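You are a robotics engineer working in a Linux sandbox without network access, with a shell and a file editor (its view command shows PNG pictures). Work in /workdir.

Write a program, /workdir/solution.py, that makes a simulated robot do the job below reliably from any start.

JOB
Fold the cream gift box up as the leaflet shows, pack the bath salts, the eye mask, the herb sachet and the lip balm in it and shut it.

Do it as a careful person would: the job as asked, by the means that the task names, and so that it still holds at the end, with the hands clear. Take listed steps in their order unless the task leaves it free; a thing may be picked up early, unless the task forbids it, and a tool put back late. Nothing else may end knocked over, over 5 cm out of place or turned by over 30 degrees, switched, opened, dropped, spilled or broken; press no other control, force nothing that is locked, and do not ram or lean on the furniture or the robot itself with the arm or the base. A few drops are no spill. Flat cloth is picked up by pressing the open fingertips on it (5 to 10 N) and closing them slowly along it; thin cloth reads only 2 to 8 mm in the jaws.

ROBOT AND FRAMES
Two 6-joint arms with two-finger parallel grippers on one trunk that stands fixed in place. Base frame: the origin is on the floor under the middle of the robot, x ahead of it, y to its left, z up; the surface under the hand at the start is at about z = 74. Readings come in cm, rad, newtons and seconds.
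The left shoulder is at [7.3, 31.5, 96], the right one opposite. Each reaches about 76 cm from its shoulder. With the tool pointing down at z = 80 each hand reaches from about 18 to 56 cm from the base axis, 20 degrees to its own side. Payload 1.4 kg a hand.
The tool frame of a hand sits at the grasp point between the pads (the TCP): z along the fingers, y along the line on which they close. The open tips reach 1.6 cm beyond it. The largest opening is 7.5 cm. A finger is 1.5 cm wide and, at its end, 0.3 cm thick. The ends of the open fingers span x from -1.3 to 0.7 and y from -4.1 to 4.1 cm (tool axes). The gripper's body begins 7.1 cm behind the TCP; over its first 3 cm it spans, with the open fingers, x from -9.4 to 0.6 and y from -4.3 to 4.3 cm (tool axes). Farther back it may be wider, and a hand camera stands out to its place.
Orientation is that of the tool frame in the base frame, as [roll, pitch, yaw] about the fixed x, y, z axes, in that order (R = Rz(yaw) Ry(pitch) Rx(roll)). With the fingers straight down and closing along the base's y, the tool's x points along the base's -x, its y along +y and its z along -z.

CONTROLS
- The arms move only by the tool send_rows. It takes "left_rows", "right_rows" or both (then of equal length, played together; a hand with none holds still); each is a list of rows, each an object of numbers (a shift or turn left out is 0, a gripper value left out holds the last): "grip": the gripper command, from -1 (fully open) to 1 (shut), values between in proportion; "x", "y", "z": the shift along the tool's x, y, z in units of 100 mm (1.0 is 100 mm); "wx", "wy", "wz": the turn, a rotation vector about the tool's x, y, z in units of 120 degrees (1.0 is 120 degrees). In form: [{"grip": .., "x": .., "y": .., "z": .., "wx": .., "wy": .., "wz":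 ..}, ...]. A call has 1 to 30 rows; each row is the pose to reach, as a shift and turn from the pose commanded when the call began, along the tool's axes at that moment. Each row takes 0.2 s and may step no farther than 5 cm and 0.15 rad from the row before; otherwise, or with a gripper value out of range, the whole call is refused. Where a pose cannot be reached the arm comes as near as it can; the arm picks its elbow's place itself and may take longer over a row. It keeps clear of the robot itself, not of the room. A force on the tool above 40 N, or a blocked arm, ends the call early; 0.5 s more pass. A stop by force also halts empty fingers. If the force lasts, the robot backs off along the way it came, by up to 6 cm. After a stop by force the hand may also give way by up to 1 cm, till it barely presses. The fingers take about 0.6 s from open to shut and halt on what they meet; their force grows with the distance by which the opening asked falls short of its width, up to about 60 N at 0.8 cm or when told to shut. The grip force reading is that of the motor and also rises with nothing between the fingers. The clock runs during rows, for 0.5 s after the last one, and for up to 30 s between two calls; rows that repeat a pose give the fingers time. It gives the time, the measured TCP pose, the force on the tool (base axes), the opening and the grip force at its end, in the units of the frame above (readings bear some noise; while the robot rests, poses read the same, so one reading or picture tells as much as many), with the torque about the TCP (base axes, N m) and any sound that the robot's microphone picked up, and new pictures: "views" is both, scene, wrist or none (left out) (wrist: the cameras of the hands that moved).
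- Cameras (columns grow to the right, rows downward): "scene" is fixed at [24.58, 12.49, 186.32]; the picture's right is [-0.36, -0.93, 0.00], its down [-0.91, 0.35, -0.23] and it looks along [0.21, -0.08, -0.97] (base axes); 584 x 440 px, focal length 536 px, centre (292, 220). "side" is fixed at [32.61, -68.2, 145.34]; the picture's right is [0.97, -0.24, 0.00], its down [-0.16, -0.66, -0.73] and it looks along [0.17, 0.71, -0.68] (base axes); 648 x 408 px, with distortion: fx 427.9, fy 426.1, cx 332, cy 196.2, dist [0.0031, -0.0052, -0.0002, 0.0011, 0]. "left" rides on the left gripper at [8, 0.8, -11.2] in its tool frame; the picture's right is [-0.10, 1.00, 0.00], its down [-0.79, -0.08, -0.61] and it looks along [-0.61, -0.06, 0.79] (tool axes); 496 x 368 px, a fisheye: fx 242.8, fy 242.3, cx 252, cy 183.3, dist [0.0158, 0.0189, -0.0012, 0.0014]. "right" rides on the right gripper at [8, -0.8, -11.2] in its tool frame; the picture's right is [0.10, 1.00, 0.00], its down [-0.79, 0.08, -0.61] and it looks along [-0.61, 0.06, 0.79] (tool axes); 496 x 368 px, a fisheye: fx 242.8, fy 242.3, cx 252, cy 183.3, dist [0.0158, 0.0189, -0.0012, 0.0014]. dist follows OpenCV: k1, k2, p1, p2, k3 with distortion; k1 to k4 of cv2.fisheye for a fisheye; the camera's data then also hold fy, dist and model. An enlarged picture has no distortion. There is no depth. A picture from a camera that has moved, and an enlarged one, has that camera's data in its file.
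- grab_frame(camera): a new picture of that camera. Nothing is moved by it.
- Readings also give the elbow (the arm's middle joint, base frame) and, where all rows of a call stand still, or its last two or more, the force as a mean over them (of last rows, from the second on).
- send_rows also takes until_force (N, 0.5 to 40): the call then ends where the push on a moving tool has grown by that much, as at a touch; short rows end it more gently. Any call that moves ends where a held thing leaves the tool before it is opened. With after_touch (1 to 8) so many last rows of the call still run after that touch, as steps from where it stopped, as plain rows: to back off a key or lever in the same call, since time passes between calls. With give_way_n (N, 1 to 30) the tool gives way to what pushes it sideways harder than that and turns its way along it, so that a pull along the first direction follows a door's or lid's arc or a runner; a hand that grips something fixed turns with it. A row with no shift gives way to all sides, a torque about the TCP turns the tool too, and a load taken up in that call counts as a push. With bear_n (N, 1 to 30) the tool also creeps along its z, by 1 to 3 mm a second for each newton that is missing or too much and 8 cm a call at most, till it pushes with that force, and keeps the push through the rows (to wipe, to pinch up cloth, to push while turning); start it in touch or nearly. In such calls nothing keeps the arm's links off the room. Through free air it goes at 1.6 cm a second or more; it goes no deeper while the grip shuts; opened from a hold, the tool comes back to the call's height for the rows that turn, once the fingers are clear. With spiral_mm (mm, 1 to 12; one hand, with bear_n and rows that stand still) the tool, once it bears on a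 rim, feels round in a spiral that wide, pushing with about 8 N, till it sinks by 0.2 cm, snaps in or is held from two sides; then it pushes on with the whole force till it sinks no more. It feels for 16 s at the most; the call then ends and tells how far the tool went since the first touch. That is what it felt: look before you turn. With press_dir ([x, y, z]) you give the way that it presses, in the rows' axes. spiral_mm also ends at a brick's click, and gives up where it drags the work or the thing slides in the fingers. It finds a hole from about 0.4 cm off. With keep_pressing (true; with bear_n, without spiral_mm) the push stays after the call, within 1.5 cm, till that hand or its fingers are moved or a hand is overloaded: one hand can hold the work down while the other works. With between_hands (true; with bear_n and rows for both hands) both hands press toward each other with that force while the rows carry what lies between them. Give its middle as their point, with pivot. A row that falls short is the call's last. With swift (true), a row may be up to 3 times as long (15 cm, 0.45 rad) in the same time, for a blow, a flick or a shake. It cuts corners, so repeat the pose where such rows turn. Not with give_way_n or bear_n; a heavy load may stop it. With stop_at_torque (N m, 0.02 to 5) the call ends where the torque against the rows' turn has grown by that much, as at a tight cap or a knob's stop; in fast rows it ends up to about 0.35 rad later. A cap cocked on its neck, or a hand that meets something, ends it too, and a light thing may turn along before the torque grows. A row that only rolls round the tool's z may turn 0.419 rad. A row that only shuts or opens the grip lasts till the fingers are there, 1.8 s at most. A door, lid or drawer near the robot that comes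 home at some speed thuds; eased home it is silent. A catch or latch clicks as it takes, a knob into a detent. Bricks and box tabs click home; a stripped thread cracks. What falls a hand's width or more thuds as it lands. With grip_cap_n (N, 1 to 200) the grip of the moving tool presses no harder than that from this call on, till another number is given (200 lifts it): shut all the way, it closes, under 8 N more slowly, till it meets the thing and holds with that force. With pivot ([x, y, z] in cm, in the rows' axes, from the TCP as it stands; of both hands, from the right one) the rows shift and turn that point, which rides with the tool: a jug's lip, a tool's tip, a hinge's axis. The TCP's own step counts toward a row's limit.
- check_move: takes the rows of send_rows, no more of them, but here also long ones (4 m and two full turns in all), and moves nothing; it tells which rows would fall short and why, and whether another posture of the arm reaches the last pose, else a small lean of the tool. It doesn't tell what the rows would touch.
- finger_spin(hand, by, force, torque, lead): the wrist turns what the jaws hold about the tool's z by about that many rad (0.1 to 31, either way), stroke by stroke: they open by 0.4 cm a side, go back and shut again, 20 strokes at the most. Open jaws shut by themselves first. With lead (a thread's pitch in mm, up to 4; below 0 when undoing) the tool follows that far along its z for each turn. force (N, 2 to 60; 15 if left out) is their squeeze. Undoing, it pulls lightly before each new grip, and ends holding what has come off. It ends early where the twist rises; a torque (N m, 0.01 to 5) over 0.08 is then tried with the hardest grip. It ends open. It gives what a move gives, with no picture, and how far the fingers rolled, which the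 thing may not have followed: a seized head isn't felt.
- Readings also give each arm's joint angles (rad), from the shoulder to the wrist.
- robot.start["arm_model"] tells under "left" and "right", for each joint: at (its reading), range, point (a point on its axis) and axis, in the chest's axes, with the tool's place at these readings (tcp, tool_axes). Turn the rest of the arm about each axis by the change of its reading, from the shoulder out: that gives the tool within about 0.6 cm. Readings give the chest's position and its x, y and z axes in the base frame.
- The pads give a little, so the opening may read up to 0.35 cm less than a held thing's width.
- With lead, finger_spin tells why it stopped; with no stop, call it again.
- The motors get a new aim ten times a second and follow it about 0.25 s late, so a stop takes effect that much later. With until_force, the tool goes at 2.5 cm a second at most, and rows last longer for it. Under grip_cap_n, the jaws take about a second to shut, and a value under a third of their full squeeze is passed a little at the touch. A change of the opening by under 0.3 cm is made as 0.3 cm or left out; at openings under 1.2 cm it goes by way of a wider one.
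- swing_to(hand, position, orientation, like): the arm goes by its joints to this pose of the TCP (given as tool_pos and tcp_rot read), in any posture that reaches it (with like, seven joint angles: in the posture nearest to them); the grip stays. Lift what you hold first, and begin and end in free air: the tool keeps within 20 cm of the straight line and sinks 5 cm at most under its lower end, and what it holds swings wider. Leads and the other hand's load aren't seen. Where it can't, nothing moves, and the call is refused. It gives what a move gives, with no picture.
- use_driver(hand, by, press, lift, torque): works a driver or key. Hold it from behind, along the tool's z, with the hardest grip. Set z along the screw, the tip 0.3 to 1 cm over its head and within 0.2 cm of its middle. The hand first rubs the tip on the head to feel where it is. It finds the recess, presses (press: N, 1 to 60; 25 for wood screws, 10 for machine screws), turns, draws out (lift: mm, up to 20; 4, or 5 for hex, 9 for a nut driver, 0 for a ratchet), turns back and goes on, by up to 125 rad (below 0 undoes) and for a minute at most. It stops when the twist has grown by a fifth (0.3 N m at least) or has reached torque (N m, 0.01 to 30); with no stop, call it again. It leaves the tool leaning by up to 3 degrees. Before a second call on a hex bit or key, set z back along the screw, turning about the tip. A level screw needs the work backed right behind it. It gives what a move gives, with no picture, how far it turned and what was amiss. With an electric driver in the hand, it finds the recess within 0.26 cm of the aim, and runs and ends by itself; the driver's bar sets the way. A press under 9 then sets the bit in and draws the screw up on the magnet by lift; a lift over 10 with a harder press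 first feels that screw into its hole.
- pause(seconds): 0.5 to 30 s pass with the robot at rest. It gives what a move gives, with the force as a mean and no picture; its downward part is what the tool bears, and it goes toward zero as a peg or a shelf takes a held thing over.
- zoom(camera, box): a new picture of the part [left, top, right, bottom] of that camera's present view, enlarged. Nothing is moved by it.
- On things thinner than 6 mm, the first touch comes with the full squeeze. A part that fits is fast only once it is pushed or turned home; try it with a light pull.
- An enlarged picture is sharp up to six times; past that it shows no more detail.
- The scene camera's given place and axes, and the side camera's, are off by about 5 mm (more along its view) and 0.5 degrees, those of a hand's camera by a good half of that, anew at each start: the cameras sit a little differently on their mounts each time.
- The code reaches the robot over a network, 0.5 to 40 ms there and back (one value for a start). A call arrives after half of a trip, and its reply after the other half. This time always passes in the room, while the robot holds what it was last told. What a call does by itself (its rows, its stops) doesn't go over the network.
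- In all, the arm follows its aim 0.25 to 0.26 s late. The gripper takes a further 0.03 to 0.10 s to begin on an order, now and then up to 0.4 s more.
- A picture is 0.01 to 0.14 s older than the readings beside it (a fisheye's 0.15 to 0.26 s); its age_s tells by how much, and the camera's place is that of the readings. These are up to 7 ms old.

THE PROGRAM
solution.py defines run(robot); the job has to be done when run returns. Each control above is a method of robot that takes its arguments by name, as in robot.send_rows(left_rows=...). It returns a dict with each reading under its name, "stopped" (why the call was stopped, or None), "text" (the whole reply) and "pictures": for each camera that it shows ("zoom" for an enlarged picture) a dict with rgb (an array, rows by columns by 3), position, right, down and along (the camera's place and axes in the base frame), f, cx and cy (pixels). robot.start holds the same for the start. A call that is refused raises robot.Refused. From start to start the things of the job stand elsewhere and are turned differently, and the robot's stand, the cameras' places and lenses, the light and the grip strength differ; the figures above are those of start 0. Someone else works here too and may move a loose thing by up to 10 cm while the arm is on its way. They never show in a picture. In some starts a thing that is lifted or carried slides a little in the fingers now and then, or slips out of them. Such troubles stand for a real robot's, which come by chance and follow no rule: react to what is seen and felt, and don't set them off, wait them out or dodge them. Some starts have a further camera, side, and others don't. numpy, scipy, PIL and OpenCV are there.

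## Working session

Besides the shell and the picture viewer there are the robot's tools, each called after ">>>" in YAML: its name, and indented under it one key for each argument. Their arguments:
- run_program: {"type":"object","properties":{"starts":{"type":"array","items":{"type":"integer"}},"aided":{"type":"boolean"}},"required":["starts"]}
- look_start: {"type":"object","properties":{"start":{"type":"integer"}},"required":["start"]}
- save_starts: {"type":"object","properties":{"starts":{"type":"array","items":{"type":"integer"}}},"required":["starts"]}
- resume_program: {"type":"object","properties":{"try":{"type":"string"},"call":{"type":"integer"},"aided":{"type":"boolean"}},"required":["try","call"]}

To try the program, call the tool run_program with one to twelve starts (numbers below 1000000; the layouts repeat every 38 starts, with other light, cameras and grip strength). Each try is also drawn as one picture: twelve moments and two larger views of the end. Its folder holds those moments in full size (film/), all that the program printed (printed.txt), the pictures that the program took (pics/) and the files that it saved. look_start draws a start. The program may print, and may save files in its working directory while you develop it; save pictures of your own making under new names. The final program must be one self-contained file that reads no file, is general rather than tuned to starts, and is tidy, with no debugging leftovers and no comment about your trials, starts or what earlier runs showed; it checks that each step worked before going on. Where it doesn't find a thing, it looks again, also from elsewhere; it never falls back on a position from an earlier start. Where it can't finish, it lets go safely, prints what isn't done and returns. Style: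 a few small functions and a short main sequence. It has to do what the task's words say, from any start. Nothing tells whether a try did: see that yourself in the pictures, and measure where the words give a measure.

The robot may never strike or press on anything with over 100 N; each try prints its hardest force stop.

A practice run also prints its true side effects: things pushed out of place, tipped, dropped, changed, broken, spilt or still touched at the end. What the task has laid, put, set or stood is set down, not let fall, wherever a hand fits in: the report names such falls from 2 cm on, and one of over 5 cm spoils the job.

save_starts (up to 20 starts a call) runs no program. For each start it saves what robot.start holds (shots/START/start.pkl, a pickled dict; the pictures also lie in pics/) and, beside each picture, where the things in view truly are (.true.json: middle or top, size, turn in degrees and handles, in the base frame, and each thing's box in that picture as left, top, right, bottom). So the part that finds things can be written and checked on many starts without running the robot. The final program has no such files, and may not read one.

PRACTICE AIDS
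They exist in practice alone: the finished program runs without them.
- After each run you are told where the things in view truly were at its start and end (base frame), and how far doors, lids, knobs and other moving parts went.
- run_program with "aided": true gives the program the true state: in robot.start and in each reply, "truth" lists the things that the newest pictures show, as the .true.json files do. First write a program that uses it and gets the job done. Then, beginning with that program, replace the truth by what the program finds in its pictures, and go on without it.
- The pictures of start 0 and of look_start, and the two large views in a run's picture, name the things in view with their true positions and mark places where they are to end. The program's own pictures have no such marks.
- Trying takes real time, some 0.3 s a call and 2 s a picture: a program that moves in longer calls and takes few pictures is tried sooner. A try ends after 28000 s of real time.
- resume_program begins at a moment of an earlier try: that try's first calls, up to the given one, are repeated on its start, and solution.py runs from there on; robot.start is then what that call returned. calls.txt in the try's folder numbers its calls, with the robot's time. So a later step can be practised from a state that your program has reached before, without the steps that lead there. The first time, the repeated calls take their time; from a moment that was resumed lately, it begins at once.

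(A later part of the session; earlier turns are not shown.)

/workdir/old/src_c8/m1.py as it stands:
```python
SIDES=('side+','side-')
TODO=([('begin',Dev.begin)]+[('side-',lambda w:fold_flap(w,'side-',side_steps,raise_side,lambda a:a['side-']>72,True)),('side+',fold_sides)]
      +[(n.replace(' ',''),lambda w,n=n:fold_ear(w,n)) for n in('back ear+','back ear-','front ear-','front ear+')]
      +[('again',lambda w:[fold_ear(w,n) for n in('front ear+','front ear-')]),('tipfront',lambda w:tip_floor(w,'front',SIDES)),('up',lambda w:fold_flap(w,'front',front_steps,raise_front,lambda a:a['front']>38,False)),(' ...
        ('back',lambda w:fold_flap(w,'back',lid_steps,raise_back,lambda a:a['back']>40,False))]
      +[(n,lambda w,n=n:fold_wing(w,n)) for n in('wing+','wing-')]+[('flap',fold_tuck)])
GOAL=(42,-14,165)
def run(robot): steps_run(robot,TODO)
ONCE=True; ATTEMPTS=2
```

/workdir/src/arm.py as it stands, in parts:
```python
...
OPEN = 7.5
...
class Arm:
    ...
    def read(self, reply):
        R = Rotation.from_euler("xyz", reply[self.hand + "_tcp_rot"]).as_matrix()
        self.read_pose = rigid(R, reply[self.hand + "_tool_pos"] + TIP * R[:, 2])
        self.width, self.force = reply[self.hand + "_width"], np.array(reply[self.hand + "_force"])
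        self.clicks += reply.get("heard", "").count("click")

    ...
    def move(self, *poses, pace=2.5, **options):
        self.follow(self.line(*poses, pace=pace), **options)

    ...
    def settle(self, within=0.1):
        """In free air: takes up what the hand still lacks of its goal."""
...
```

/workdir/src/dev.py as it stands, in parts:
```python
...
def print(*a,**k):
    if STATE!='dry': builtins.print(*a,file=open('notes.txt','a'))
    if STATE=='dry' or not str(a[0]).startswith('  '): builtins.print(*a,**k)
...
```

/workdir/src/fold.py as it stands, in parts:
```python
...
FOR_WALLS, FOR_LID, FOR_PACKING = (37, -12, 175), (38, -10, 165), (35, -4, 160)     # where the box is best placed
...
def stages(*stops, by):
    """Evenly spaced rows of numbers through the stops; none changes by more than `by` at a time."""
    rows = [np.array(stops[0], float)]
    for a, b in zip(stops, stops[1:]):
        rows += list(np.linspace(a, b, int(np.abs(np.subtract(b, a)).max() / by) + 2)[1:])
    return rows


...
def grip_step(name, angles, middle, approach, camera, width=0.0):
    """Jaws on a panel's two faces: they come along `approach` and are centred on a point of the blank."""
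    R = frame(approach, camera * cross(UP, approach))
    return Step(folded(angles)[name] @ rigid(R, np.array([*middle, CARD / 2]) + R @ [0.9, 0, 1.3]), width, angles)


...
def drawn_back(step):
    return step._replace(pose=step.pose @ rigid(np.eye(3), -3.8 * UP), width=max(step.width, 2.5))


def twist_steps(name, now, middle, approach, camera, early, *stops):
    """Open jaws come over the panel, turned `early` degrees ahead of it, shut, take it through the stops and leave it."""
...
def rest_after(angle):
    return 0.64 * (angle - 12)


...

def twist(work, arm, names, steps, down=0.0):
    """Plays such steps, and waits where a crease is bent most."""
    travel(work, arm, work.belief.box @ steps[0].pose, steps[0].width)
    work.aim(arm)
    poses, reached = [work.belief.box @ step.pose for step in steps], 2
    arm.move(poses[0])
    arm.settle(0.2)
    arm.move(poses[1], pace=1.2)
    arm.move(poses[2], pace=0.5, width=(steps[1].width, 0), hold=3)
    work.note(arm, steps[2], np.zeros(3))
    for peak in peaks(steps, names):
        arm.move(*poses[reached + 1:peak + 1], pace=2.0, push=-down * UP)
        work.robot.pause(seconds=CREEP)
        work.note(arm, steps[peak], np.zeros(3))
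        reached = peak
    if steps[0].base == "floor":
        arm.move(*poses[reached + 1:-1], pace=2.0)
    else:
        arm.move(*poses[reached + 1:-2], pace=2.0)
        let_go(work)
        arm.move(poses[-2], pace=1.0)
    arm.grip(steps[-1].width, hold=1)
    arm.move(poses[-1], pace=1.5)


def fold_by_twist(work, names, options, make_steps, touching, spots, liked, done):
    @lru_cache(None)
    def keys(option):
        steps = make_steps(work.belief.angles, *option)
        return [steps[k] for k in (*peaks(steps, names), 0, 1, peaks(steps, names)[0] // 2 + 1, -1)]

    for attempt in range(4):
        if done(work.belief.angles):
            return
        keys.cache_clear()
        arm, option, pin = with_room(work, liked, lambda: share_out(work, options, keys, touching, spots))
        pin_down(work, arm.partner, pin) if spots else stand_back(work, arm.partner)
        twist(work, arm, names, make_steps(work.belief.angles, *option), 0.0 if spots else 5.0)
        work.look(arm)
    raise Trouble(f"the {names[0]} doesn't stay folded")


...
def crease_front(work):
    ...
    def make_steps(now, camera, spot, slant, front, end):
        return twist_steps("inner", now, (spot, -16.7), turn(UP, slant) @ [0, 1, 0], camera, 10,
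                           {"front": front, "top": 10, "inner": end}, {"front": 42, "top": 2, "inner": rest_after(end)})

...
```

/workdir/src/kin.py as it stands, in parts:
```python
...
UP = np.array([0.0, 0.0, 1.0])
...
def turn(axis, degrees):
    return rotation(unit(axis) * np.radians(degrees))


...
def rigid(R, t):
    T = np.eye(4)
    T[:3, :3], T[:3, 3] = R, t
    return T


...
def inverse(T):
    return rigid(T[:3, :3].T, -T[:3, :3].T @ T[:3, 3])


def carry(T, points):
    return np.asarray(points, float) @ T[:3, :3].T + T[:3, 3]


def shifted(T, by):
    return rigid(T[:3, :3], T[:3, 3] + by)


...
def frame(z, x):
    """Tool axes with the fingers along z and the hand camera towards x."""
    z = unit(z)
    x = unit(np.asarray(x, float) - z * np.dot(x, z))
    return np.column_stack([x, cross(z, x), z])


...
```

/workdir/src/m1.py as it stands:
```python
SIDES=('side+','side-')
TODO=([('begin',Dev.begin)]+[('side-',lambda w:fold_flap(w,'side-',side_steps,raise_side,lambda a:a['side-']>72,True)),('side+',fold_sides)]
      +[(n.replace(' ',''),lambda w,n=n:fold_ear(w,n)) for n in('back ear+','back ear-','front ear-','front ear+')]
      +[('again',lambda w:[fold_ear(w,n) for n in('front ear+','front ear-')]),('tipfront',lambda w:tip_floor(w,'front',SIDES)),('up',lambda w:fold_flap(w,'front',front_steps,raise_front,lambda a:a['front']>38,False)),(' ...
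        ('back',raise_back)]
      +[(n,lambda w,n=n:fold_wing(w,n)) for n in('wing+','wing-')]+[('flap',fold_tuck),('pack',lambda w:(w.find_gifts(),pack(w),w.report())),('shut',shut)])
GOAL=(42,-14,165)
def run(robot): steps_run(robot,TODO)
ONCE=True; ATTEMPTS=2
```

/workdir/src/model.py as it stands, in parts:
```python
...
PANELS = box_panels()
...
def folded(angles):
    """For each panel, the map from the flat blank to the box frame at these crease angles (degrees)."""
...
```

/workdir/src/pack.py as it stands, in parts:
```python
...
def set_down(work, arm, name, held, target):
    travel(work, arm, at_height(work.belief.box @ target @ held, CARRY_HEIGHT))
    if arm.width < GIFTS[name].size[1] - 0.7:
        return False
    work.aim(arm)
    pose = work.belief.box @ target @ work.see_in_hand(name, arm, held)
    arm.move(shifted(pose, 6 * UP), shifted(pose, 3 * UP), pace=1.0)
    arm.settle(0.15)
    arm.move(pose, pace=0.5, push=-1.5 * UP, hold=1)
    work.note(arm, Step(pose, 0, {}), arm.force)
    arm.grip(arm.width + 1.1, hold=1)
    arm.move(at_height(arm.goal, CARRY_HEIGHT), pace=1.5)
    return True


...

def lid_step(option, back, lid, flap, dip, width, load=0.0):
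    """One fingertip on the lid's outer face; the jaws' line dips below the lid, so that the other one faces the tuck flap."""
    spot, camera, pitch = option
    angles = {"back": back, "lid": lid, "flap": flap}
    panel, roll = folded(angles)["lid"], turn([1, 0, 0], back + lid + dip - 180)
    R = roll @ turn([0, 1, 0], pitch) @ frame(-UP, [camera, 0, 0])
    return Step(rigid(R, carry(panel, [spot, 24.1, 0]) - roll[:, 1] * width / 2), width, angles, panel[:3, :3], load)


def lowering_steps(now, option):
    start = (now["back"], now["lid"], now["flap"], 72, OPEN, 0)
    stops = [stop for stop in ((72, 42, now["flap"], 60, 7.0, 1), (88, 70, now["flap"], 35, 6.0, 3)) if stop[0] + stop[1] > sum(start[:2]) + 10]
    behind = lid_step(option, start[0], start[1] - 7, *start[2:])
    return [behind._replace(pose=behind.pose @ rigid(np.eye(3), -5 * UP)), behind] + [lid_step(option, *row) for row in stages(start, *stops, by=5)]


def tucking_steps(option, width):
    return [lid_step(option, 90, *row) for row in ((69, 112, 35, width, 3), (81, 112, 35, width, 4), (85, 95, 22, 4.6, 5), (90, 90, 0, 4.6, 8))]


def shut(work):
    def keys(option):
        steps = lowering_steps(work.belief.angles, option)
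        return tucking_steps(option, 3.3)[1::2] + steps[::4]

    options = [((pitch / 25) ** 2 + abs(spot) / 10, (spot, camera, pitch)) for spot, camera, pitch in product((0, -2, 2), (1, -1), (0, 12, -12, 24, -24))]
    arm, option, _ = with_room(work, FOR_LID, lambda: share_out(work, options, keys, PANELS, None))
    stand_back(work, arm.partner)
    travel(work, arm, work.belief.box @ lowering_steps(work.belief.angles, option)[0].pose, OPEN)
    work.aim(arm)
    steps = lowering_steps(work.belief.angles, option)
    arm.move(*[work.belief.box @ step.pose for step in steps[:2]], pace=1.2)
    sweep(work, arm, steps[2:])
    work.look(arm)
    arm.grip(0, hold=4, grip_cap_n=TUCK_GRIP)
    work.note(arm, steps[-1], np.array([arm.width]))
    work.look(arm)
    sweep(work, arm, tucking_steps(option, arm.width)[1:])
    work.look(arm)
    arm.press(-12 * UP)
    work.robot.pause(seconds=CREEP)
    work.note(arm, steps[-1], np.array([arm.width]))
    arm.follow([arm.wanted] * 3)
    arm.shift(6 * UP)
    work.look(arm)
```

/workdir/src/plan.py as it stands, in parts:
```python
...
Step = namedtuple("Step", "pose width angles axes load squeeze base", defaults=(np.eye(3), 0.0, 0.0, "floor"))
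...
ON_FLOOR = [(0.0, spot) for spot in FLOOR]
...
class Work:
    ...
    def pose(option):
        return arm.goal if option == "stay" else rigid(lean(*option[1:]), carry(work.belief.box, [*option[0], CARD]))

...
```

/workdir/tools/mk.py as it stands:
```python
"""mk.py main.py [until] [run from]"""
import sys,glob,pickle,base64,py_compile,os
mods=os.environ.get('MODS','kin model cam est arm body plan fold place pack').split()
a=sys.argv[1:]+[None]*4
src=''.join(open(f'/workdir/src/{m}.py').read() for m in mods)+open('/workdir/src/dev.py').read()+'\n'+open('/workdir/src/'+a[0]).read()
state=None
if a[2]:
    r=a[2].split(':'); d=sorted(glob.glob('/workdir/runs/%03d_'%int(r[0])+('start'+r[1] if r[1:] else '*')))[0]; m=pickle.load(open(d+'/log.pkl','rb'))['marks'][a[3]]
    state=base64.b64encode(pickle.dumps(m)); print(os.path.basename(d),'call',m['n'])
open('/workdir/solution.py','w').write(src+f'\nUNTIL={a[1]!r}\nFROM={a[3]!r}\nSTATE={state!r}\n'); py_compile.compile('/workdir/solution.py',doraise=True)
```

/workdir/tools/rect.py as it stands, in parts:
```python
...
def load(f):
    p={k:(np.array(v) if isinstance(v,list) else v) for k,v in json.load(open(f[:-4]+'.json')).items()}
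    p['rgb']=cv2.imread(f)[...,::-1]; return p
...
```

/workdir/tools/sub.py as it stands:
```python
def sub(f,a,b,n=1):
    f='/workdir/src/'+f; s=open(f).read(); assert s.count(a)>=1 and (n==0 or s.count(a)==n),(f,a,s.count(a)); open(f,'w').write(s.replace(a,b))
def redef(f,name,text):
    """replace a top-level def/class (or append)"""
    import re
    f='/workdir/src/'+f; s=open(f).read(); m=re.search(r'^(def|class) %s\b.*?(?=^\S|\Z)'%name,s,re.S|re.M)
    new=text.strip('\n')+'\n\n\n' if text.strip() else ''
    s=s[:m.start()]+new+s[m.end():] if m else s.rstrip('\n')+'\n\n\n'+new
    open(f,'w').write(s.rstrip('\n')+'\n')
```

>>> resume_program:
  try: "072_start37"
  call: 399
  aided: true

```text
start 37: the program ran to its end; ended at 853 s after 70 calls; force stops 0; side effects: gift box is still touched; picture: runs/074_start37/film.png
truly, at the start (base frame, cm): cream gift box middle [34.3, -6.1, 74.1], turned 176.0 degrees; bath salts middle [38.8, 39.3, 76.2], turned -179.0 degrees; cream gift box inside top [34.3, -6.3, 74.3], turned 176.0 degrees; eye mask middle [38.2, 31.7, 76.1], turned 176.0 degrees; herb sachet middle [37.7, 16.5, 76.1], turned 175.0 degrees; lip balm middle [38.3, 24.1, 76.2], turned -178.0 degrees; gift board middle [38.4, 27.9, 74.6], turned 178.0 degrees; cream gift box right side middle [23.3, -5.3, 74.1], turned to 0.0 degrees (shut 90.0, open 0.0); cream gift box right front ear middle [24.0, 5.1, 74.1], turned to -0.0 degrees (shut 90.0, open 0.0); cream gift box front wall middle [35.1, 4.2, 74.1], turned to -0.0 degrees (shut 90.0, open 0.0); cream gift box right back ear middle [22.5, -15.6, 74.1], turned to 0.0 degrees (shut 90.0, open 0.0); cream gift box wall top middle [35.3, 7.0, 74.1], turned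 to -0.0 degrees (shut 90.0, open 0.0); cream gift box back wall middle [33.6, -16.5, 74.1], turned to -0.0 degrees (shut 90.0, open 0.0); cream gift box inner wall middle [35.5, 9.7, 74.1], turned to 0.0 degrees (shut 90.0, open 0.0); cream gift box left side middle [45.4, -6.9, 74.1], turned to 0.0 degrees (shut 90.0, open 0.0); cream gift box left front ear middle [46.2, 3.6, 74.1], turned to -0.0 degrees (shut 90.0, open 0.0)
truly, at the end (base frame, cm): cream gift box middle [37.4, -8.2, 74.1], turned 175.0 degrees; bath salts middle [38.8, 39.3, 76.2], turned -179.0 degrees; cream gift box inside top [37.4, -8.4, 74.3], turned 175.0 degrees; eye mask middle [38.2, 31.7, 76.1], turned 176.0 degrees; herb sachet middle [37.7, 16.5, 76.1], turned 175.0 degrees; lip balm middle [38.3, 24.1, 76.2], turned -178.0 degrees; cream gift box inner wall middle [38.0, -1.0, 76.8], turned to 101.6 degrees (shut 90.0, open 0.0); cream gift box front wall middle [38.1, -0.3, 76.6], turned to 89.6 degrees (shut 90.0, open 0.0); cream gift box wall top middle [38.1, -0.6, 79.1], turned to 77.4 degrees (shut 90.0, open 0.0); cream gift box right side middle [28.7, -7.5, 76.6], turned to 88.6 degrees (shut 90.0, open 0.0); cream gift box left side middle [46.1, -9.0, 76.6], turned to 88.5 degrees (shut 90.0, open 0.0); cream gift box left front ear middle [43.8, -1.2, 76.7], turned to 89.9 degrees (shut 90.0, open 0.0); cream gift box right back ear middle [30.8, -15.5, 76.7], turned to 84.5 degrees (shut 90.0, open 0.0); cream gift box back wall middle [36.6, -18.0, 75.7], turned to 39.8 degrees (shut 90.0, open 0.0); cream gift box left back ear middle [42.7, -16.5, 76.7], turned to 84.3 degrees (shut 90.0, open 0.0); cream gift box lid flap middle [35.4, -32.2, 88.4], turned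 to 20.7 degrees (shut 90.0, open 0.0)
truly, parts that move: cream gift box right side turns from 90 (shut) to 0 (open) degrees: 0 at the start, 0 to 88.6 on the way, 88.6 at the end; cream gift box right front ear turns from 90 (shut) to 0 (open) degrees: -0 at the start, -0 to 89.6 on the way, 89.6 at the end; cream gift box front wall turns from 90 (shut) to 0 (open) degrees: -0 at the start, -0 to 89.6 on the way, 89.6 at the end; cream gift box right back ear turns from 90 (shut) to 0 (open) degrees: 0 at the start, 0 to 90 on the way, 84.5 at the end; cream gift box wall top turns from 90 (shut) to 0 (open) degrees: -0 at the start, -0 to 77.4 on the way, 77.4 at the end; cream gift box back wall turns from 90 (shut) to 0 (open) degrees: -0 at the start, -0 to 90.5 on the way, 39.8 at the end; cream gift box inner wall turns from 90 (shut) to 0 (open) degrees: 0 at the start, 0 to 101.6 on the way, 101.6 at the end; cream gift box left side turns from 90 (shut) to 0 (open) degrees: 0 at the start, 0 to 88.5 on the way, 88.5 at the end
TROUBLE the back doesn't stay folded
== trouble call 469 t=853 real 203 box [37.4, -8.2, 74.1] 175.0 0 s+=89 fE+=90 f=90 bE+=84 top=77 b=40 inner=102 s-=88 fE-=90 flap=21 wing+=1 lid=1 bE-=84
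```

```bash
cd /workdir && cat runs/074_start37/notes.txt | head -20; python3 - <<'E'
import pickle
d=pickle.load(open('/workdir/runs/074_start37/log.pkl','rb'))
for l in d['log'][:24]:
    print(l['n'],l['clock'],{t['name'][15:]:t['now'] for t in l.get('truth',[]) if t['name'][15:] in('lid','back wall','lid flap')},l.get('right_width'),l.get('right_force'))
E
```

```text
  plan 1.1 at [ 37.3   -8.   175.01] right (1, 30, -3, -15, 62) pin [ 3.  -2.5] [ 0.15 -0.34  0.93] [-0.4 -0.9 -0.3] 3.3s
  aim 0.86 [-0.21  0.08  0.28]
   411 12>nan -0>2 30>28 [-2.29 28.17  5.43] lack [-0.17  0.16 -0.32] F [0. 0. 0.]
   413 89>88 12>10 0>4 [-2.68  5.74 21.26] lack [ 0.21 -0.85 -0.21] F [0. 0. 0.]
   415 48>85 62>13 0>13 [-2.72  6.12 21.28] lack [ 0.25 -0.51 -2.17] F [0. 0. 0.]
  plan 1.1 at [ 37.3   -8.1  175.01] right (1, 30, 0, -15, 62) pin [0. 0.] [ 0.2  -0.47  0.86] [ 0.9 -0.3 -0.4] 3.6s
  aim 0.77 [-0.1   0.03 -0.1 ]
   432 36>36 -0>2 41>39 [ 0.59 24.04 13.61] lack [-0.05  0.11 -0.38] F [0. 0. 0.]
   434 89>90 12>nan 0>5 [ 0.46  5.56 21.31] lack [ 0.08 -0.67 -0.26] F [0. 0. 0.]
   436 48>83 62>12 0>17 [ 0.48  6.68 21.33] lack [ 0.06 -1.07 -2.22] F [0. 0. 0.]
  plan -0.5 at [ 37.4   -8.2  175.01] right (1, 30, 0, -15, 62) pin stay 1.2s
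  aim 0.79 [-0.2  -0.16  0.34]
   446 40>39 3>2 47>49 [ 0.71 22.7  14.67] lack [-0.18 -0.16  0.16] F [0. 0. 0.]
   448 89>90 12>7 0>6 [ 0.77  5.67 21.52] lack [-0.24 -0.78 -0.47] F [0. 0. 0.]
   450 48>82 62>12 0>19 [ 0.8   6.9  21.47] lack [-0.27 -1.28 -2.36] F [0. 0. 0.]
  plan -0.5 at [ 37.4   -8.2  175.01] right (1, 30, 0, -15, 62) pin stay 1.1s
  aim 0.83 [-0.11 -0.14  0.15]
   460 40>nan 3>1 50>52 [ 0.77 22.55 14.69] lack [-0.24 -0.09  0.15] F [0. 0. 0.]
   462 89>90 12>nan 0>8 [ 0.84  5.82 21.57] lack [-0.31 -0.94 -0.52] F [0. 0. 0.]
   464 48>80 62>nan 0>21 [ 0.92  7.2  21.51] lack [-0.39 -1.58 -2.4 ] F [0. 0. 0.]
0 710.3 {'back wall': 11.9, 'lid': -0.4} 0.0 [-0.6, 1.0, -1.7]
400 717.6 {'back wall': 11.9, 'lid flap': 0.0} 0.0 [0.7, 1.5, 2.8]
401 720.8 {'back wall': 11.9} 0.0 [0.0, 1.4, 0.4]
402 722.0 {'back wall': 11.8} 0.0 [0.4, 0.5, 1.5]
403 723.9 {'back wall': 11.8} 0.0 [0.9, 0.3, 2.2]
404 725.0 {'back wall': 11.8} 0.0 [-0.7, 0.6, 1.7]
405 728.6 {'lid flap': 0.0, 'back wall': 11.8} 5.99 [0.5, 0.6, 2.8]Traceback (most recent call last):
  File "<stdin>", line 4, in <module>
KeyError: 'clock'
```

```bash
cd /workdir && export OMP_NUM_THREADS=1 OPENBLAS_NUM_THREADS=1 && cat > /tmp/e.py <<'E'
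exec(open('tools/sub.py').read())
redef('fold.py','raise_back','''
def raise_back(work):
    """Lifts the lid by its far end, which starts its crease, and then pulls the back wall upright."""
    def make_steps(now, camera, early, spot, slant):
        return twist_steps("flap", now, (spot, 30.6), turn(UP, slant) @ [0, -1, 0], camera, early, {"back": 22, "lid": 66, "flap": 12},
                           {"back": 88, "lid": 18, "flap": 0}, {"back": 45, "lid": 28, "flap": 10})

    options = [(((early - 30) / 25) ** 2 + (slant / 30) ** 2 + abs(spot) / 20, (camera, early, spot, slant))
               for camera, early, spot, slant in product((1, -1), (0, 20, 30, 42), (0, -3, 3), (0, -15, 15, -30, 30))]
    fold_by_twist(work, ["back", "lid"], options, make_steps, ("flap", "lid"), ON_FLOOR, FOR_LID, lambda now: now["back"] > 33)
''')
E
python3 /tmp/e.py;  python3 tools/mk.py m1.py shut 72 tipback
```

```text
072_start37 call 399
```

>>> resume_program:
  try: "072_start37"
  call: 399
  aided: true

```text
start 37: the program ran to its end; ended at 1070 s after 191 calls; force stops 0; side effects: gift box flap is still touched; picture: runs/075_start37/film.png
truly, at the start (base frame, cm): cream gift box middle [34.3, -6.1, 74.1], turned 176.0 degrees; bath salts middle [38.8, 39.3, 76.2], turned -179.0 degrees; cream gift box inside top [34.3, -6.3, 74.3], turned 176.0 degrees; eye mask middle [38.2, 31.7, 76.1], turned 176.0 degrees; herb sachet middle [37.7, 16.5, 76.1], turned 175.0 degrees; lip balm middle [38.3, 24.1, 76.2], turned -178.0 degrees; gift board middle [38.4, 27.9, 74.6], turned 178.0 degrees; cream gift box right side middle [23.3, -5.3, 74.1], turned to 0.0 degrees (shut 90.0, open 0.0); cream gift box right front ear middle [24.0,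 5.1, 74.1], turned to -0.0 degrees (shut 90.0, open 0.0); cream gift box front wall middle [35.1, 4.2, 74.1], turned to -0.0 degrees (shut 90.0, open 0.0); cream gift box right back ear middle [22.5, -15.6, 74.1], turned to 0.0 degrees (shut 90.0, open 0.0); cream gift box wall top middle [35.3, 7.0, 74.1], turned to -0.0 degrees (shut 90.0, open 0.0); cream gift box back wall middle [33.6, -16.5, 74.1], turned to -0.0 degrees (shut 90.0, open 0.0); cream gift box inner wall middle [35.5, 9.7, 74.1], turned to 0.0 degrees (shut 90.0, open 0.0); cream gift box left side middle [45.4, -6.9, 74.1], turned to 0.0 degrees (shut 90.0, open 0.0); cream gift box left front ear middle [46.2, 3.6, 74.1], turned to -0.0 degrees (shut 90.0, open 0.0)
truly, at the end (base frame, cm): cream gift box middle [38.3, -9.8, 74.1], turned -178.0 degrees; bath salts middle [33.8, -6.9, 75.3], turned -178.0 degrees; cream gift box inside top [38.3, -9.9, 74.3], turned -178.0 degrees; eye mask middle [41.3, -13.2, 75.2], turned -178.0 degrees; herb sachet middle [34.0, -13.5, 75.2], turned -178.0 degrees; lip balm middle [41.2, -7.2, 75.3], turned -178.0 degrees; cream gift box lid flap middle [39.2, -37.3, 78.9], turned to 74.8 degrees (shut 90.0, open 0.0); cream gift box lid middle [39.0, -29.8, 75.5], turned to 10.8 degrees (shut 90.0, open 0.0); cream gift box right lid wing middle [30.5, -30.1, 77.4], turned to 79.5 degrees (shut 90.0, open 0.0); cream gift box left lid wing middle [47.7, -29.5, 77.4], turned to 72.8 degrees (shut 90.0, open 0.0); cream gift box back wall middle [38.7, -20.1, 74.1], turned to 0.0 degrees (shut 90.0, open 0.0); cream gift box right back ear middle [32.6, -17.8, 76.7], turned to 83.4 degrees (shut 90.0, open 0.0); cream gift box left back ear middle [44.6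, -17.5, 76.7], turned to 81.3 degrees (shut 90.0, open 0.0); gift board middle [38.4, 27.9, 74.6], turned 178.0 degrees; cream gift box right side middle [29.6, -10.1, 76.6], turned to 88.6 degrees (shut 90.0, open 0.0); cream gift box left side middle [47.0, -9.5, 76.6], turned to 88.4 degrees (shut 90.0, open 0.0)
truly, parts that move: cream gift box right side turns from 90 (shut) to 0 (open) degrees: 0 at the start, 0 to 88.6 on the way, 88.6 at the end; cream gift box right front ear turns from 90 (shut) to 0 (open) degrees: -0 at the start, -0 to 89.6 on the way, 89.6 at the end; cream gift box front wall turns from 90 (shut) to 0 (open) degrees: -0 at the start, -0 to 89.6 on the way, 89.6 at the end; cream gift box right back ear turns from 90 (shut) to 0 (open) degrees: 0 at the start, 0 to 87.9 on the way, 83.4 at the end; cream gift box wall top turns from 90 (shut) to 0 (open) degrees: -0 at the start, -0 to 77.4 on the way, 77.3 at the end; cream gift box back wall turns from 90 (shut) to 0 (open) degrees: -0 at the start, -0 to 70.8 on the way, 0 at the end; cream gift box inner wall turns from 90 (shut) to 0 (open) degrees: 0 at the start, 0 to 101.6 on the way, 101.6 at the end; cream gift box left side turns from 90 (shut) to 0 (open) degrees: 0 at the start, 0 to 88.5 on the way, 88.4 at the end
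== back call 441 t=797 real 125 box [37.4, -8.2, 74.1] 175.0 0 s+=89 fE+=90 f=90 bE+=84 top=77 b=33 inner=102 s-=88 fE-=90 flap=9 wing+=1 lid=30 bE-=83
== wing+ call 456 t=828 real 174 box [37.5, -8.2, 74.1] 175.0 0 s+=89 fE+=90 f=90 bE+=83 top=77 b=33 inner=102 s-=88 fE-=90 flap=9 wing+=80 lid=30 bE-=83
== wing- call 487 t=887 real 242 box [37.9, -9.8, 74.1] 166.0 0 s+=89 fE+=90 f=90 bE+=84 top=77 b=35 inner=102 s-=88 fE-=90 flap=8 wing+=80 lid=27 wing-=73 bE-=83
== flap call 509 t=929 real 292 box [38.1, -10.1, 74.1] 166.0 0 s+=89 fE+=90 f=90 bE+=83 top=77 b=11 inner=102 s-=88 fE-=90 flap=77 wing+=80 lid=28 wing-=73 bE-=83
  bath salts [ 4.46 -3.01  1.3 ] 0 0
  eye mask [-2.93  3.49  1.2 ] 1 0
  herb sachet [4.37 3.56 1.2 ] 0 0
  lip balm [-2.98 -2.5   1.3 ] 0 0
== pack call 577 t=1042 real 399 box [38.1, -10.2, 74.1] 166.0 0 s+=89 fE+=90 f=90 bE+=83 top=77 b=11 inner=102 s-=88 fE-=90 flap=77 wing+=80 lid=28 wing-=73 bE-=81
TROUBLE the right arm can't reach that far
== trouble call 590 t=1070 real 425 box [38.3, -9.8, 74.1] -178.0 0 s+=89 fE+=90 f=90 bE+=83 top=77 inner=102 s-=88 fE-=90 flap=75 wing+=80 lid=11 wing-=73 bE-=81
```

```bash
cd /workdir && cat runs/075_start37/notes.txt
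```

```text
  plan 1.3 at [ 37.3   -8.   175.01] right (1, 30, -3, -15) pin [ 3.  -2.5] [-0.01 -0.37  0.93] [-0.7 -0.6 -0.3] 3.2s
  aim 0.84 [-0.21  0.12  0.28]
   410 12>nan -0>2 30>28 [-2.18 28.19  5.44] lack [-0.29  0.14 -0.33] F [0. 0. 0.]
   412 22>nan 66>60 12>16 [-2.49 13.39 18.52] lack [ 0.02 -0.69 -0.26] F [0. 0. 0.]
   414 88>69 18>40 0>-0 [-2.56  4.55 20.27] lack [ 0.09 -0.96  0.45] F [0. 0. 0.]
  plan 1.3 at [ 37.4   -8.1  175.01] right (1, 30, 0, -15) pin [ 3.  -2.5] [-0.01 -0.51  0.86] [-0.  -0.9 -0.5] 3.2s
  aim 0.86 [-0.03 -0.03  0.03]
   432 31>nan 30>35 39>36 [ 0.55 18.9  17.01] lack [-0.01  0.23  0.04] F [0. 0. 0.]
   434 22>nan 66>56 12>17 [ 0.51 13.45 18.63] lack [ 0.02 -0.74 -0.38] F [0. 0. 0.]
   436 88>71 18>38 0>0 [ 0.47  4.54 20.27] lack [ 0.06 -0.95  0.44] F [0. 0. 0.]
== back call 441 t=797 real 125 box [37.4, -8.2, 74.1] 175.0 0 s+=89 fE+=90 f=90 bE+=84 top=77 b=33 inner=102 s-=88 fE-=90 flap=9 wing+=1 lid=30 bE-=83
  plan 1.5 at [ 37.4   -8.2  175.01] right (42, 24, 140) pin stay 0.3s
  aim 0.66 [ 0.08  0.25 -0.1 ]
   449 33>31 30>32 43>42 [ 9.82 15.98 13.44] lack [-0.12 -0.08  0.28] F [0. 0. 0.]
   451 33>31 30>32 140>138 [ 6.57 16.02 13.64] lack [ 0.06 -0.05  0.04] F [0. 0. 0.]
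== wing+ call 456 t=828 real 174 box [37.5, -8.2, 74.1] 175.0 0 s+=89 fE+=90 f=90 bE+=83 top=77 b=33 inner=102 s-=88 fE-=90 flap=9 wing+=80 lid=30 bE-=83
  plan 2.0 at [ 38.   -10.   165.01] right (0, 12, 128) pin [-0.  -2.5] [-0.05 -0.2   0.98] [-0.3 -0.9 -0.2] 0.2s
  aim 0.73 [-0.06 -0.27 -0.28]
  slid True [ 38.   -10.    74.   165.01] [ 37.9   -9.9   74.   166.01]
  plan 2.4 at [ 37.9   -9.9  166.01] right (15, 12, 128) pin [ 0.  -2.5] [-0.06 -0.2   0.98] [-0.3 -0.9 -0.2] 0.2s
  aim 0.67 [-0.15  0.24  0.24]
   479 32>nan 29>29 15>14 [-10.34  17.07  12.74] lack [-0.03 -0.17  0.14] F [0. 0. 0.]
   482 32>nan 29>26 128>127 [-7.24 15.92 13.52] lack [ 0.42 -0.05 -0.08] F [0. 0. 0.]
== wing- call 487 t=887 real 242 box [37.9, -9.8, 74.1] 166.0 0 s+=89 fE+=90 f=90 bE+=84 top=77 b=35 inner=102 s-=88 fE-=90 flap=8 wing+=80 lid=27 wing-=73 bE-=83
  plan 2.6 at [ 37.9   -9.8  166.01] right (1, 0, -3, -15, 20) pin [ 3.  -2.5] [ 0.27 -0.44  0.86] [-0.3 -0.9 -0.4] 5.5s
  aim 0.78 [-0.1  -0.25  0.31]
   502 35>34 27>27 8>9 [-2.4  19.56 17.08] lack [-0.06  0.01  0.24] F [0. 0. 0.]
   504 20>nan 2>28 140>134 [-2.17 25.    7.84] lack [-0.29 -0.21 -0.  ] F [0. 0. 0.]
== flap call 509 t=929 real 292 box [38.1, -10.1, 74.1] 166.0 0 s+=89 fE+=90 f=90 bE+=83 top=77 b=11 inner=102 s-=88 fE-=90 flap=77 wing+=80 lid=28 wing-=73 bE-=83
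   bath salts (3.7, -2.7) left [-0.26  0.   -0.97] [1. 0. 0.]
  aim 0.84 [0.23 0.33 0.02]
  in hand [-0.27 -0.24 -0.53] planned [ 0.35  0.   -0.61] 4.37
   527  [ 4.4  -2.82  1.24] lack [-0.34 -0.01 -0.11] F [-2.9  5.5  4.9]
   eye mask (-3.7, 3.6) left [-0.5   0.   -0.87] [1. 0. 0.]
  aim 0.86 [ 0.07 -0.08 -0.26]
  in hand [-0.42 -0.15 -0.56] planned [ 0.18  0.   -0.68] 4.14
   542  [-3.21  3.43  0.73] lack [-0.31  0.17 -0.21] F [-2.8  4.9  3.5]
   herb sachet (3.7, 3.6) left [-0.26  0.   -0.97] [1. 0. 0.]
  aim 0.77 [-0.14  0.01  0.26]
  in hand [ 0.09  0.11 -0.32] planned [ 0.35  0.   -0.61] 4.33
   560  [4.54 3.76 1.22] lack [-0.49 -0.04 -0.18] F [0.1 0.4 5. ]
   lip balm (-3.7, -2.7) left [-0.26  0.   -0.97] [1. 0. 0.]
  aim 0.90 [-0.15 -0.14 -0.13]
  in hand [-0.23 -0.36 -0.28] planned [ 0.35  0.   -0.61] 2.92
   574  [-3.12 -2.65  1.02] lack [-0.23 -0.05 -0.33] F [-4.5  5.8  4.2]
  bath salts [ 4.46 -3.01  1.3 ] 0 0
  eye mask [-2.93  3.49  1.2 ] 1 0
  herb sachet [4.37 3.56 1.2 ] 0 0
  lip balm [-2.98 -2.5   1.3 ] 0 0
== pack call 577 t=1042 real 399 box [38.1, -10.2, 74.1] 166.0 0 s+=89 fE+=90 f=90 bE+=83 top=77 b=11 inner=102 s-=88 fE-=90 flap=77 wing+=80 lid=28 wing-=73 bE-=81
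  plan 2.1 at [ 38.   -10.   180.01] right (-2, 1, 24) pin stay 0.4s
  aim 0.84 [ 0.23  0.07 -0.18]
  slid True [ 38.   -10.    74.   180.01] [ 38.2   -9.8   74.   180.01]
  plan 2.0 at [ 38.2   -9.8  180.01] right (-2, 1, 24) pin stay 0.4s
  aim 0.48 [ 0.26 -0.54 -0.07]
TROUBLE the right arm can't reach that far
== trouble call 590 t=1070 real 425 box [38.3, -9.8, 74.1] -178.0 0 s+=89 fE+=90 f=90 bE+=83 top=77 inner=102 s-=88 fE-=90 flap=75 wing+=80 lid=11 wing-=73 bE-=81
```

```bash
cd /workdir && export OMP_NUM_THREADS=1 OPENBLAS_NUM_THREADS=1 && cat > /tmp/e.py <<'E'
exec(open('tools/sub.py').read())
redef('fold.py','twist_steps','''
def twist_steps(name, now, middle, approach, camera, early, *stops, lifts=(0, 0, 0)):
    """Open jaws come over a panel, turned `early` degrees ahead of it, shut, take it through the stops and leave it.
    lifts: the upward force (N) at each stop."""
    start = {key: now[key] for key in stops[-1]}
    over = grip_step(name, start, middle, approach, camera, 3.0 + early / 10)
    ahead = grip_step(name, {**start, name: start[name] + early}, middle, approach, camera)
    pad = rigid(np.eye(3), [-0.9, 0, -1.3])
    over = over._replace(pose=rigid(ahead.pose[:3, :3], (over.pose @ pad)[:3, 3]) @ inverse(pad))
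    rows = stages(*[[lift, *(stop[key] for key in start)] for lift, stop in zip((0, *lifts), (ahead.angles, *stops))], by=7)
    steps = [grip_step(name, dict(zip(start, row)), middle, approach, camera)._replace(load=lift) for lift, *row in rows]
    return [drawn_back(over), over, *steps, drawn_back(steps[-1])]
''')
sub('fold.py','def twist(work, arm, names, steps, down=0.0):','def twist(work, arm, names, steps):')
sub('fold.py','pace=2.0, push=-down * UP)','pace=2.0, push=steps[peak].load * UP)')
sub('fold.py',', 0.0 if spots else 5.0)',')')
sub('fold.py','"inner": rest_after(end)})','"inner": rest_after(end)}, lifts=(-5, 0))')
sub('fold.py','{"back": 45, "lid": 28, "flap": 10})','{"back": 42, "lid": 24, "flap": 10}, lifts=(0, 5, 0))')
redef('pack.py','lid_step','''
def lid_step(option, back, lid, flap, roll, width, load=0.0):
    """The jaws straddle the lid's far end and the tuck flap, with one finger behind the lid."""
    spot, camera, pitch = option
    angles, rolled = {"back": back, "lid": lid, "flap": flap}, turn([1, 0, 0], roll)
    panel = folded(angles)["lid"]
    tip = carry(panel, [spot, 27.6, 0]) - 3.5 * turn([1, 0, 0], max(roll, back + lid - 90)) @ UP
    R = rolled @ turn([0, 1, 0], pitch) @ frame(-UP, [camera, 0, 0])
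    return Step(rigid(R, tip - rolled[:, 1] * width / 2), width, angles, panel[:3, :3], load)
''')
redef('pack.py','lowering_steps','''
def lowering_steps(now, option):
    back, lid, flap = now["back"], now["lid"], now["flap"]
    stops = [stop for stop in ((55, 43, flap, -15, OPEN, 1), (76, 55, flap, 0, 7.0, 1.5), (88, 70, flap, 13, 6.0, 3)) if stop[0] + stop[1] > back + lid + 5]
    steps = [lid_step(option, *row) for row in stages((back, lid, flap, -20, OPEN, 0), *stops, by=4)]
    return [steps[0]._replace(pose=shifted(steps[0].pose, by)) for by in ([0, 3.5, 6], [0, 1.5, 0])] + steps
''')
sub('pack.py','((69, 112, 35, width, 3), (81, 112, 35, width, 4), (85, 95, 22, 4.6, 5), (90, 90, 0, 4.6, 8))','((69, 112, 14, width, 3), (81, 112, 26, width, 4), (85, 95, 17, 4.6, 5), (90, 90, 0, 4.6, 8))')
sub('pack.py','keys, PANELS, None))','keys, ("lid", "flap", "top", "front", "inner", "front ear+", "front ear-"), None))')
sub('pack.py','''    arm.settle(0.15)
    arm.move(pose, pace=0.5, push''','''    arm.settle(0.15)
    arm.move(shifted(pose, 0.8 * UP), pace=0.5)
    arm.settle(0.15)
    arm.move(pose, pace=0.4, push''')
E
python3 /tmp/e.py;  python3 tools/mk.py m1.py shut 75 pack
```

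```text
075_start37 call 577
```

>>> resume_program:
  try: "075_start37"
  call: 577
  aided: true

```text
start 37: the program ran to its end; ended at 1083 s after 32 calls; force stops 0; side effects: gift box lid is still touched; gift box flap is still touched; picture: runs/076_start37/film.png
truly, at the start (base frame, cm): cream gift box middle [34.3, -6.1, 74.1], turned 176.0 degrees; bath salts middle [38.8, 39.3, 76.2], turned -179.0 degrees; cream gift box inside top [34.3, -6.3, 74.3], turned 176.0 degrees; eye mask middle [38.2, 31.7, 76.1], turned 176.0 degrees; herb sachet middle [37.7, 16.5, 76.1], turned 175.0 degrees; lip balm middle [38.3, 24.1, 76.2], turned -178.0 degrees; gift board middle [38.4, 27.9, 74.6], turned 178.0 degrees; cream gift box right side middle [23.3, -5.3, 74.1], turned to 0.0 degrees (shut 90.0, open 0.0); cream gift box right front ear middle [24.0, 5.1, 74.1], turned to -0.0 degrees (shut 90.0, open 0.0); cream gift box front wall middle [35.1, 4.2, 74.1], turned to -0.0 degrees (shut 90.0, open 0.0); cream gift box right back ear middle [22.5, -15.6, 74.1], turned to 0.0 degrees (shut 90.0, open 0.0); cream gift box wall top middle [35.3, 7.0, 74.1], turned to -0.0 degrees (shut 90.0, open 0.0); cream gift box back wall middle [33.6, -16.5, 74.1], turned to -0.0 degrees (shut 90.0, open 0.0); cream gift box inner wall middle [35.5, 9.7, 74.1], turned to 0.0 degrees (shut 90.0, open 0.0); cream gift box left side middle [45.4, -6.9, 74.1], turned to 0.0 degrees (shut 90.0, open 0.0); cream gift box left front ear middle [46.2, 3.6, 74.1], turned to -0.0 degrees (shut 90.0, open 0.0)
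truly, at the end (base frame, cm): cream gift box middle [40.9, 3.3, 74.1], turned 168.0 degrees; bath salts middle [37.1, 6.8, 75.3], turned 169.0 degrees; cream gift box inside top [40.9, 3.2, 74.3], turned 168.0 degrees; eye mask middle [42.9, -1.1, 75.2], turned 168.0 degrees; herb sachet middle [35.8, 0.3, 75.2], turned 169.0 degrees; lip balm middle [44.2, 4.8, 75.3], turned 168.0 degrees; cream gift box lid middle [38.7, -7.4, 82.8], turned to 86.4 degrees (shut 90.0, open 0.0); cream gift box lid flap middle [39.4, -3.8, 89.4], turned to 92.8 degrees (shut 90.0, open 0.0); cream gift box right lid wing middle [30.7, -3.8, 82.7], turned to 79.5 degrees (shut 90.0, open 0.0); cream gift box right back ear middle [33.4, -3.1, 76.7], turned to 83.1 degrees (shut 90.0, open 0.0); cream gift box back wall middle [38.8, -6.7, 74.9], turned to 16.5 degrees (shut 90.0, open 0.0); cream gift box left lid wing middle [47.6, -7.4, 82.7], turned to 72.8 degrees (shut 90.0, open 0.0); cream gift box left back ear middle [45.1, -5.7, 76.7], turned to 81.1 degrees (shut 90.0, open 0.0); cream gift box right side middle [32.4, 5.1, 76.6], turned to 88.6 degrees (shut 90.0, open 0.0); cream gift box left side middle [49.4, 1.5, 76.6], turned to 88.5 degrees (shut 90.0, open 0.0); cream gift box wall top middle [42.5, 10.8, 79.1], turned to 77.3 degrees (shut 90.0, open 0.0)
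truly, parts that move: cream gift box right side turns from 90 (shut) to 0 (open) degrees: 0 at the start, 0 to 88.6 on the way, 88.6 at the end; cream gift box right front ear turns from 90 (shut) to 0 (open) degrees: -0 at the start, -0 to 89.6 on the way, 89.6 at the end; cream gift box front wall turns from 90 (shut) to 0 (open) degrees: -0 at the start, -0 to 89.6 on the way, 89.6 at the end; cream gift box right back ear turns from 90 (shut) to 0 (open) degrees: 0 at the start, 0 to 87.9 on the way, 83.1 at the end; cream gift box wall top turns from 90 (shut) to 0 (open) degrees: -0 at the start, -0 to 77.4 on the way, 77.3 at the end; cream gift box back wall turns from 90 (shut) to 0 (open) degrees: -0 at the start, -0 to 70.8 on the way, 16.5 at the end; cream gift box inner wall turns from 90 (shut) to 0 (open) degrees: 0 at the start, 0 to 101.6 on the way, 101.6 at the end; cream gift box left side turns from 90 (shut) to 0 (open) degrees: 0 at the start, 0 to 88.5 on the way, 88.5 at the end
TROUBLE the right arm can't reach that far
== trouble call 609 t=1083 real 60 box [40.9, 3.3, 74.1] 168.0 0 s+=89 fE+=90 f=90 bE+=83 top=77 b=16 inner=102 s-=88 fE-=90 flap=93 wing+=80 lid=86 wing-=73 bE-=81
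```

```bash
cd /workdir && cat runs/076_start37/notes.txt; python3 - <<'E'
import pickle
d=pickle.load(open('/workdir/runs/076_start37/log.pkl','rb'))
for l in d['log']:
    print(l['n'],[(t['centre'],t['yaw'],t['tilt']) for t in l.get('truth',[]) if t['name']=='cream gift box'],end=' ')
E
```

```text
  plan 0.5 at [ 38.1  -10.2  166.01] right (0, 1, 12) pin stay 0.5s
  aim 0.80 [ 0.29  0.01 -0.17]
   582 11>11 28>28 77>77 [ 0.17 19.72  7.89] lack [-0.17  0.01  0.17] F [0. 0. 0.]
   583 14>14 29>29 77>77 [-0.11 18.82  9.63] lack [ 0.11  0.03 -0.31] F [0.  0.3 0.4]
   584 18>17 30>31 77>77 [-0.09 17.75 10.75] lack [ 0.09  0.11 -0.25] F [ 0.  -0.2  0.4]
   585 22>20 31>33 77>77 [-0.03 16.62 11.89] lack [ 0.03  0.17 -0.3 ] F [ 0.  -0.4  0.5]
   586 25>23 33>36 77>77 [ 0.06 15.47 12.78] lack [-0.06  0.15 -0.19] F [ 0.  -0.7  0.6]
   587 29>27 34>37 77>77 [ 0.03 14.14 13.71] lack [-0.03  0.23 -0.23] F [ 0.  -0.7  0.6]
   588 33>28 35>42 77>77 [ 0.13 12.84 14.46] lack [-0.13  0.22 -0.2 ] F [-0.  -0.8  0.7]
   589 36>29 37>44 77>77 [ 0.18 11.59 14.72] lack [-0.18  0.11  0.2 ] F [ 0.  -0.8  0.8]
   590 40>32 38>42 77>77 [ 0.18 10.37 15.26] lack [-0.18  0.17  0.14] F [ 0.  -0.   0.9]
   591 44>34 39>44 77>77 [ 0.04  9.15 15.68] lack [-0.04  0.21  0.1 ] F [0.  0.4 0.9]
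   592 48>35 40>43 77>77 [ 0.11  7.99 16.06] lack [-0.11  0.15  0.01] F [0.  0.6 0.9]
   593 51>35 42>44 77>77 [ 0.08  6.72 16.17] lack [-0.08  0.19  0.08] F [-0.   0.5  0.9]
   594 55>36 43>48 77>77 [ 0.04  5.52 16.33] lack [-0.04  0.15  0.01] F [0.  0.6 0.9]
   595 58>34 45>42 77>77 [ 0.13  4.1  16.11] lack [-0.13  0.26  0.04] F [0.  0.4 1. ]
   596 62>34 47>47 77>77 [ 0.13  2.81 15.79] lack [-0.13  0.25  0.04] F [0.  0.2 1.1]
   597 66>35 49>48 77>77 [ 0.1   1.78 15.32] lack [-0.1   0.02  0.09] F [0.  0.1 1.2]
   598 69>36 51>49 77>77 [ 0.15  0.43 14.74] lack [-0.15  0.15  0.15] F [-0.   0.2  1.3]
   599 72>37 53>48 77>77 [ 0.2  -0.84 14.17] lack [-0.2   0.26  0.09] F [0.  0.3 1.3]
   600 76>38 55>50 77>77 [ 0.25 -1.72 13.23] lack [-0.25  0.02  0.29] F [0.  0.  1.4]
   601 79>38 59>50 77>77 [ 0.27 -3.29 12.35] lack [-0.27  0.51  0.12] F [0.  0.5 1.8]
   602 82>37 62>55 77>86 [ 0.24 -3.93 11.1 ] lack [-0.24  0.19  0.21] F [ 0.  -0.4  2.2]
   603 85>34 66>64 77>93 [ 0.31 -4.43 10.04] lack [-0.31 -0.14  0.03] F [-0.  -0.3  2.6]
   604 88>22 70>80 77>93 [ 0.36 -4.59  8.82] lack [-0.36 -0.67 -0.08] F [0.  0.1 3.1]
   607 88>16 70>86 77>93 [0.16 7.78 8.83] lack [-0.43 -0.88 -0.09] F [3.7]
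TROUBLE the right arm can't reach that far
== trouble call 609 t=1083 real 60 box [40.9, 3.3, 74.1] 168.0 0 s+=89 fE+=90 f=90 bE+=83 top=77 b=16 inner=102 s-=88 fE-=90 flap=93 wing+=80 lid=86 wing-=73 bE-=81
0 [([38.1, -10.2, 74.1], 166.0, 0)] 578 [([38.1, -10.2, 74.1], 166.0, 0)] 579 [([38.1, -10.2, 74.1], 166.0, 0)] 580 [([38.1, -10.2, 74.1], 166.0, 0)] 581 [([38.1, -10.2, 74.1], 166.0, 0)] 582 [([38.1, -10.2, 74.1], 166.0, 0)] 583 [([38.1, -10.2, 74.1], 166.0, 0)] 584 [([38.1, -10.2, 74.1], 166.0, 0)] 585 [([38.1, -10.2, 74.1], 166.0, 0)] 586 [([38.1, -10.2, 74.1], 166.0, 0)] 587 [([38.1, -10.1, 74.1], 166.0, 0)] 588 [([38.1, -10.1, 74.1], 166.0, 0)] 589 [([38.2, -9.7, 74.1], 166.0, 0)] 590 [([38.4, -8.8, 74.1], 166.0, 0)] 591 [([38.5, -8.6, 74.1], 167.0, 0)] 592 [([38.8, -7.2, 74.1], 167.0, 0)] 593 [([39.0, -6.2, 74.1], 167.0, 0)] 594 [([39.1, -6.1, 74.1], 167.0, 0)] 595 [([39.7, -3.1, 74.1], 167.0, 0)] 596 [([39.8, -2.6, 74.1], 167.0, 0)] 597 [([39.8, -2.5, 74.1], 167.0, 0)] 598 [([40.0, -1.5, 74.1], 167.0, 0)] 599 [([40.3, -0.2, 74.1], 167.0, 0)] 600 [([40.3, -0.1, 74.2], 167.0, 0)] 601 [([40.8, 1.6, 74.1], 167.0, 0)] 602 [([40.8, 1.6, 74.1], 167.0, 0)] 603 [([40.8, 1.6, 74.1], 167.0, 0)] 604 [([40.7, 1.7, 74.1], 167.0, 0)] 605 [([40.7, 1.7, 74.1], 167.0, 0)] 606 [([40.7, 1.7, 74.1], 167.0, 0)] 607 [([40.9, 3.3, 74.1], 168.0, 0)] 608 [([40.9, 3.3, 74.1], 168.0, 0)] 609 [([40.9, 3.3, 74.1], 168.0, 0)] 
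```

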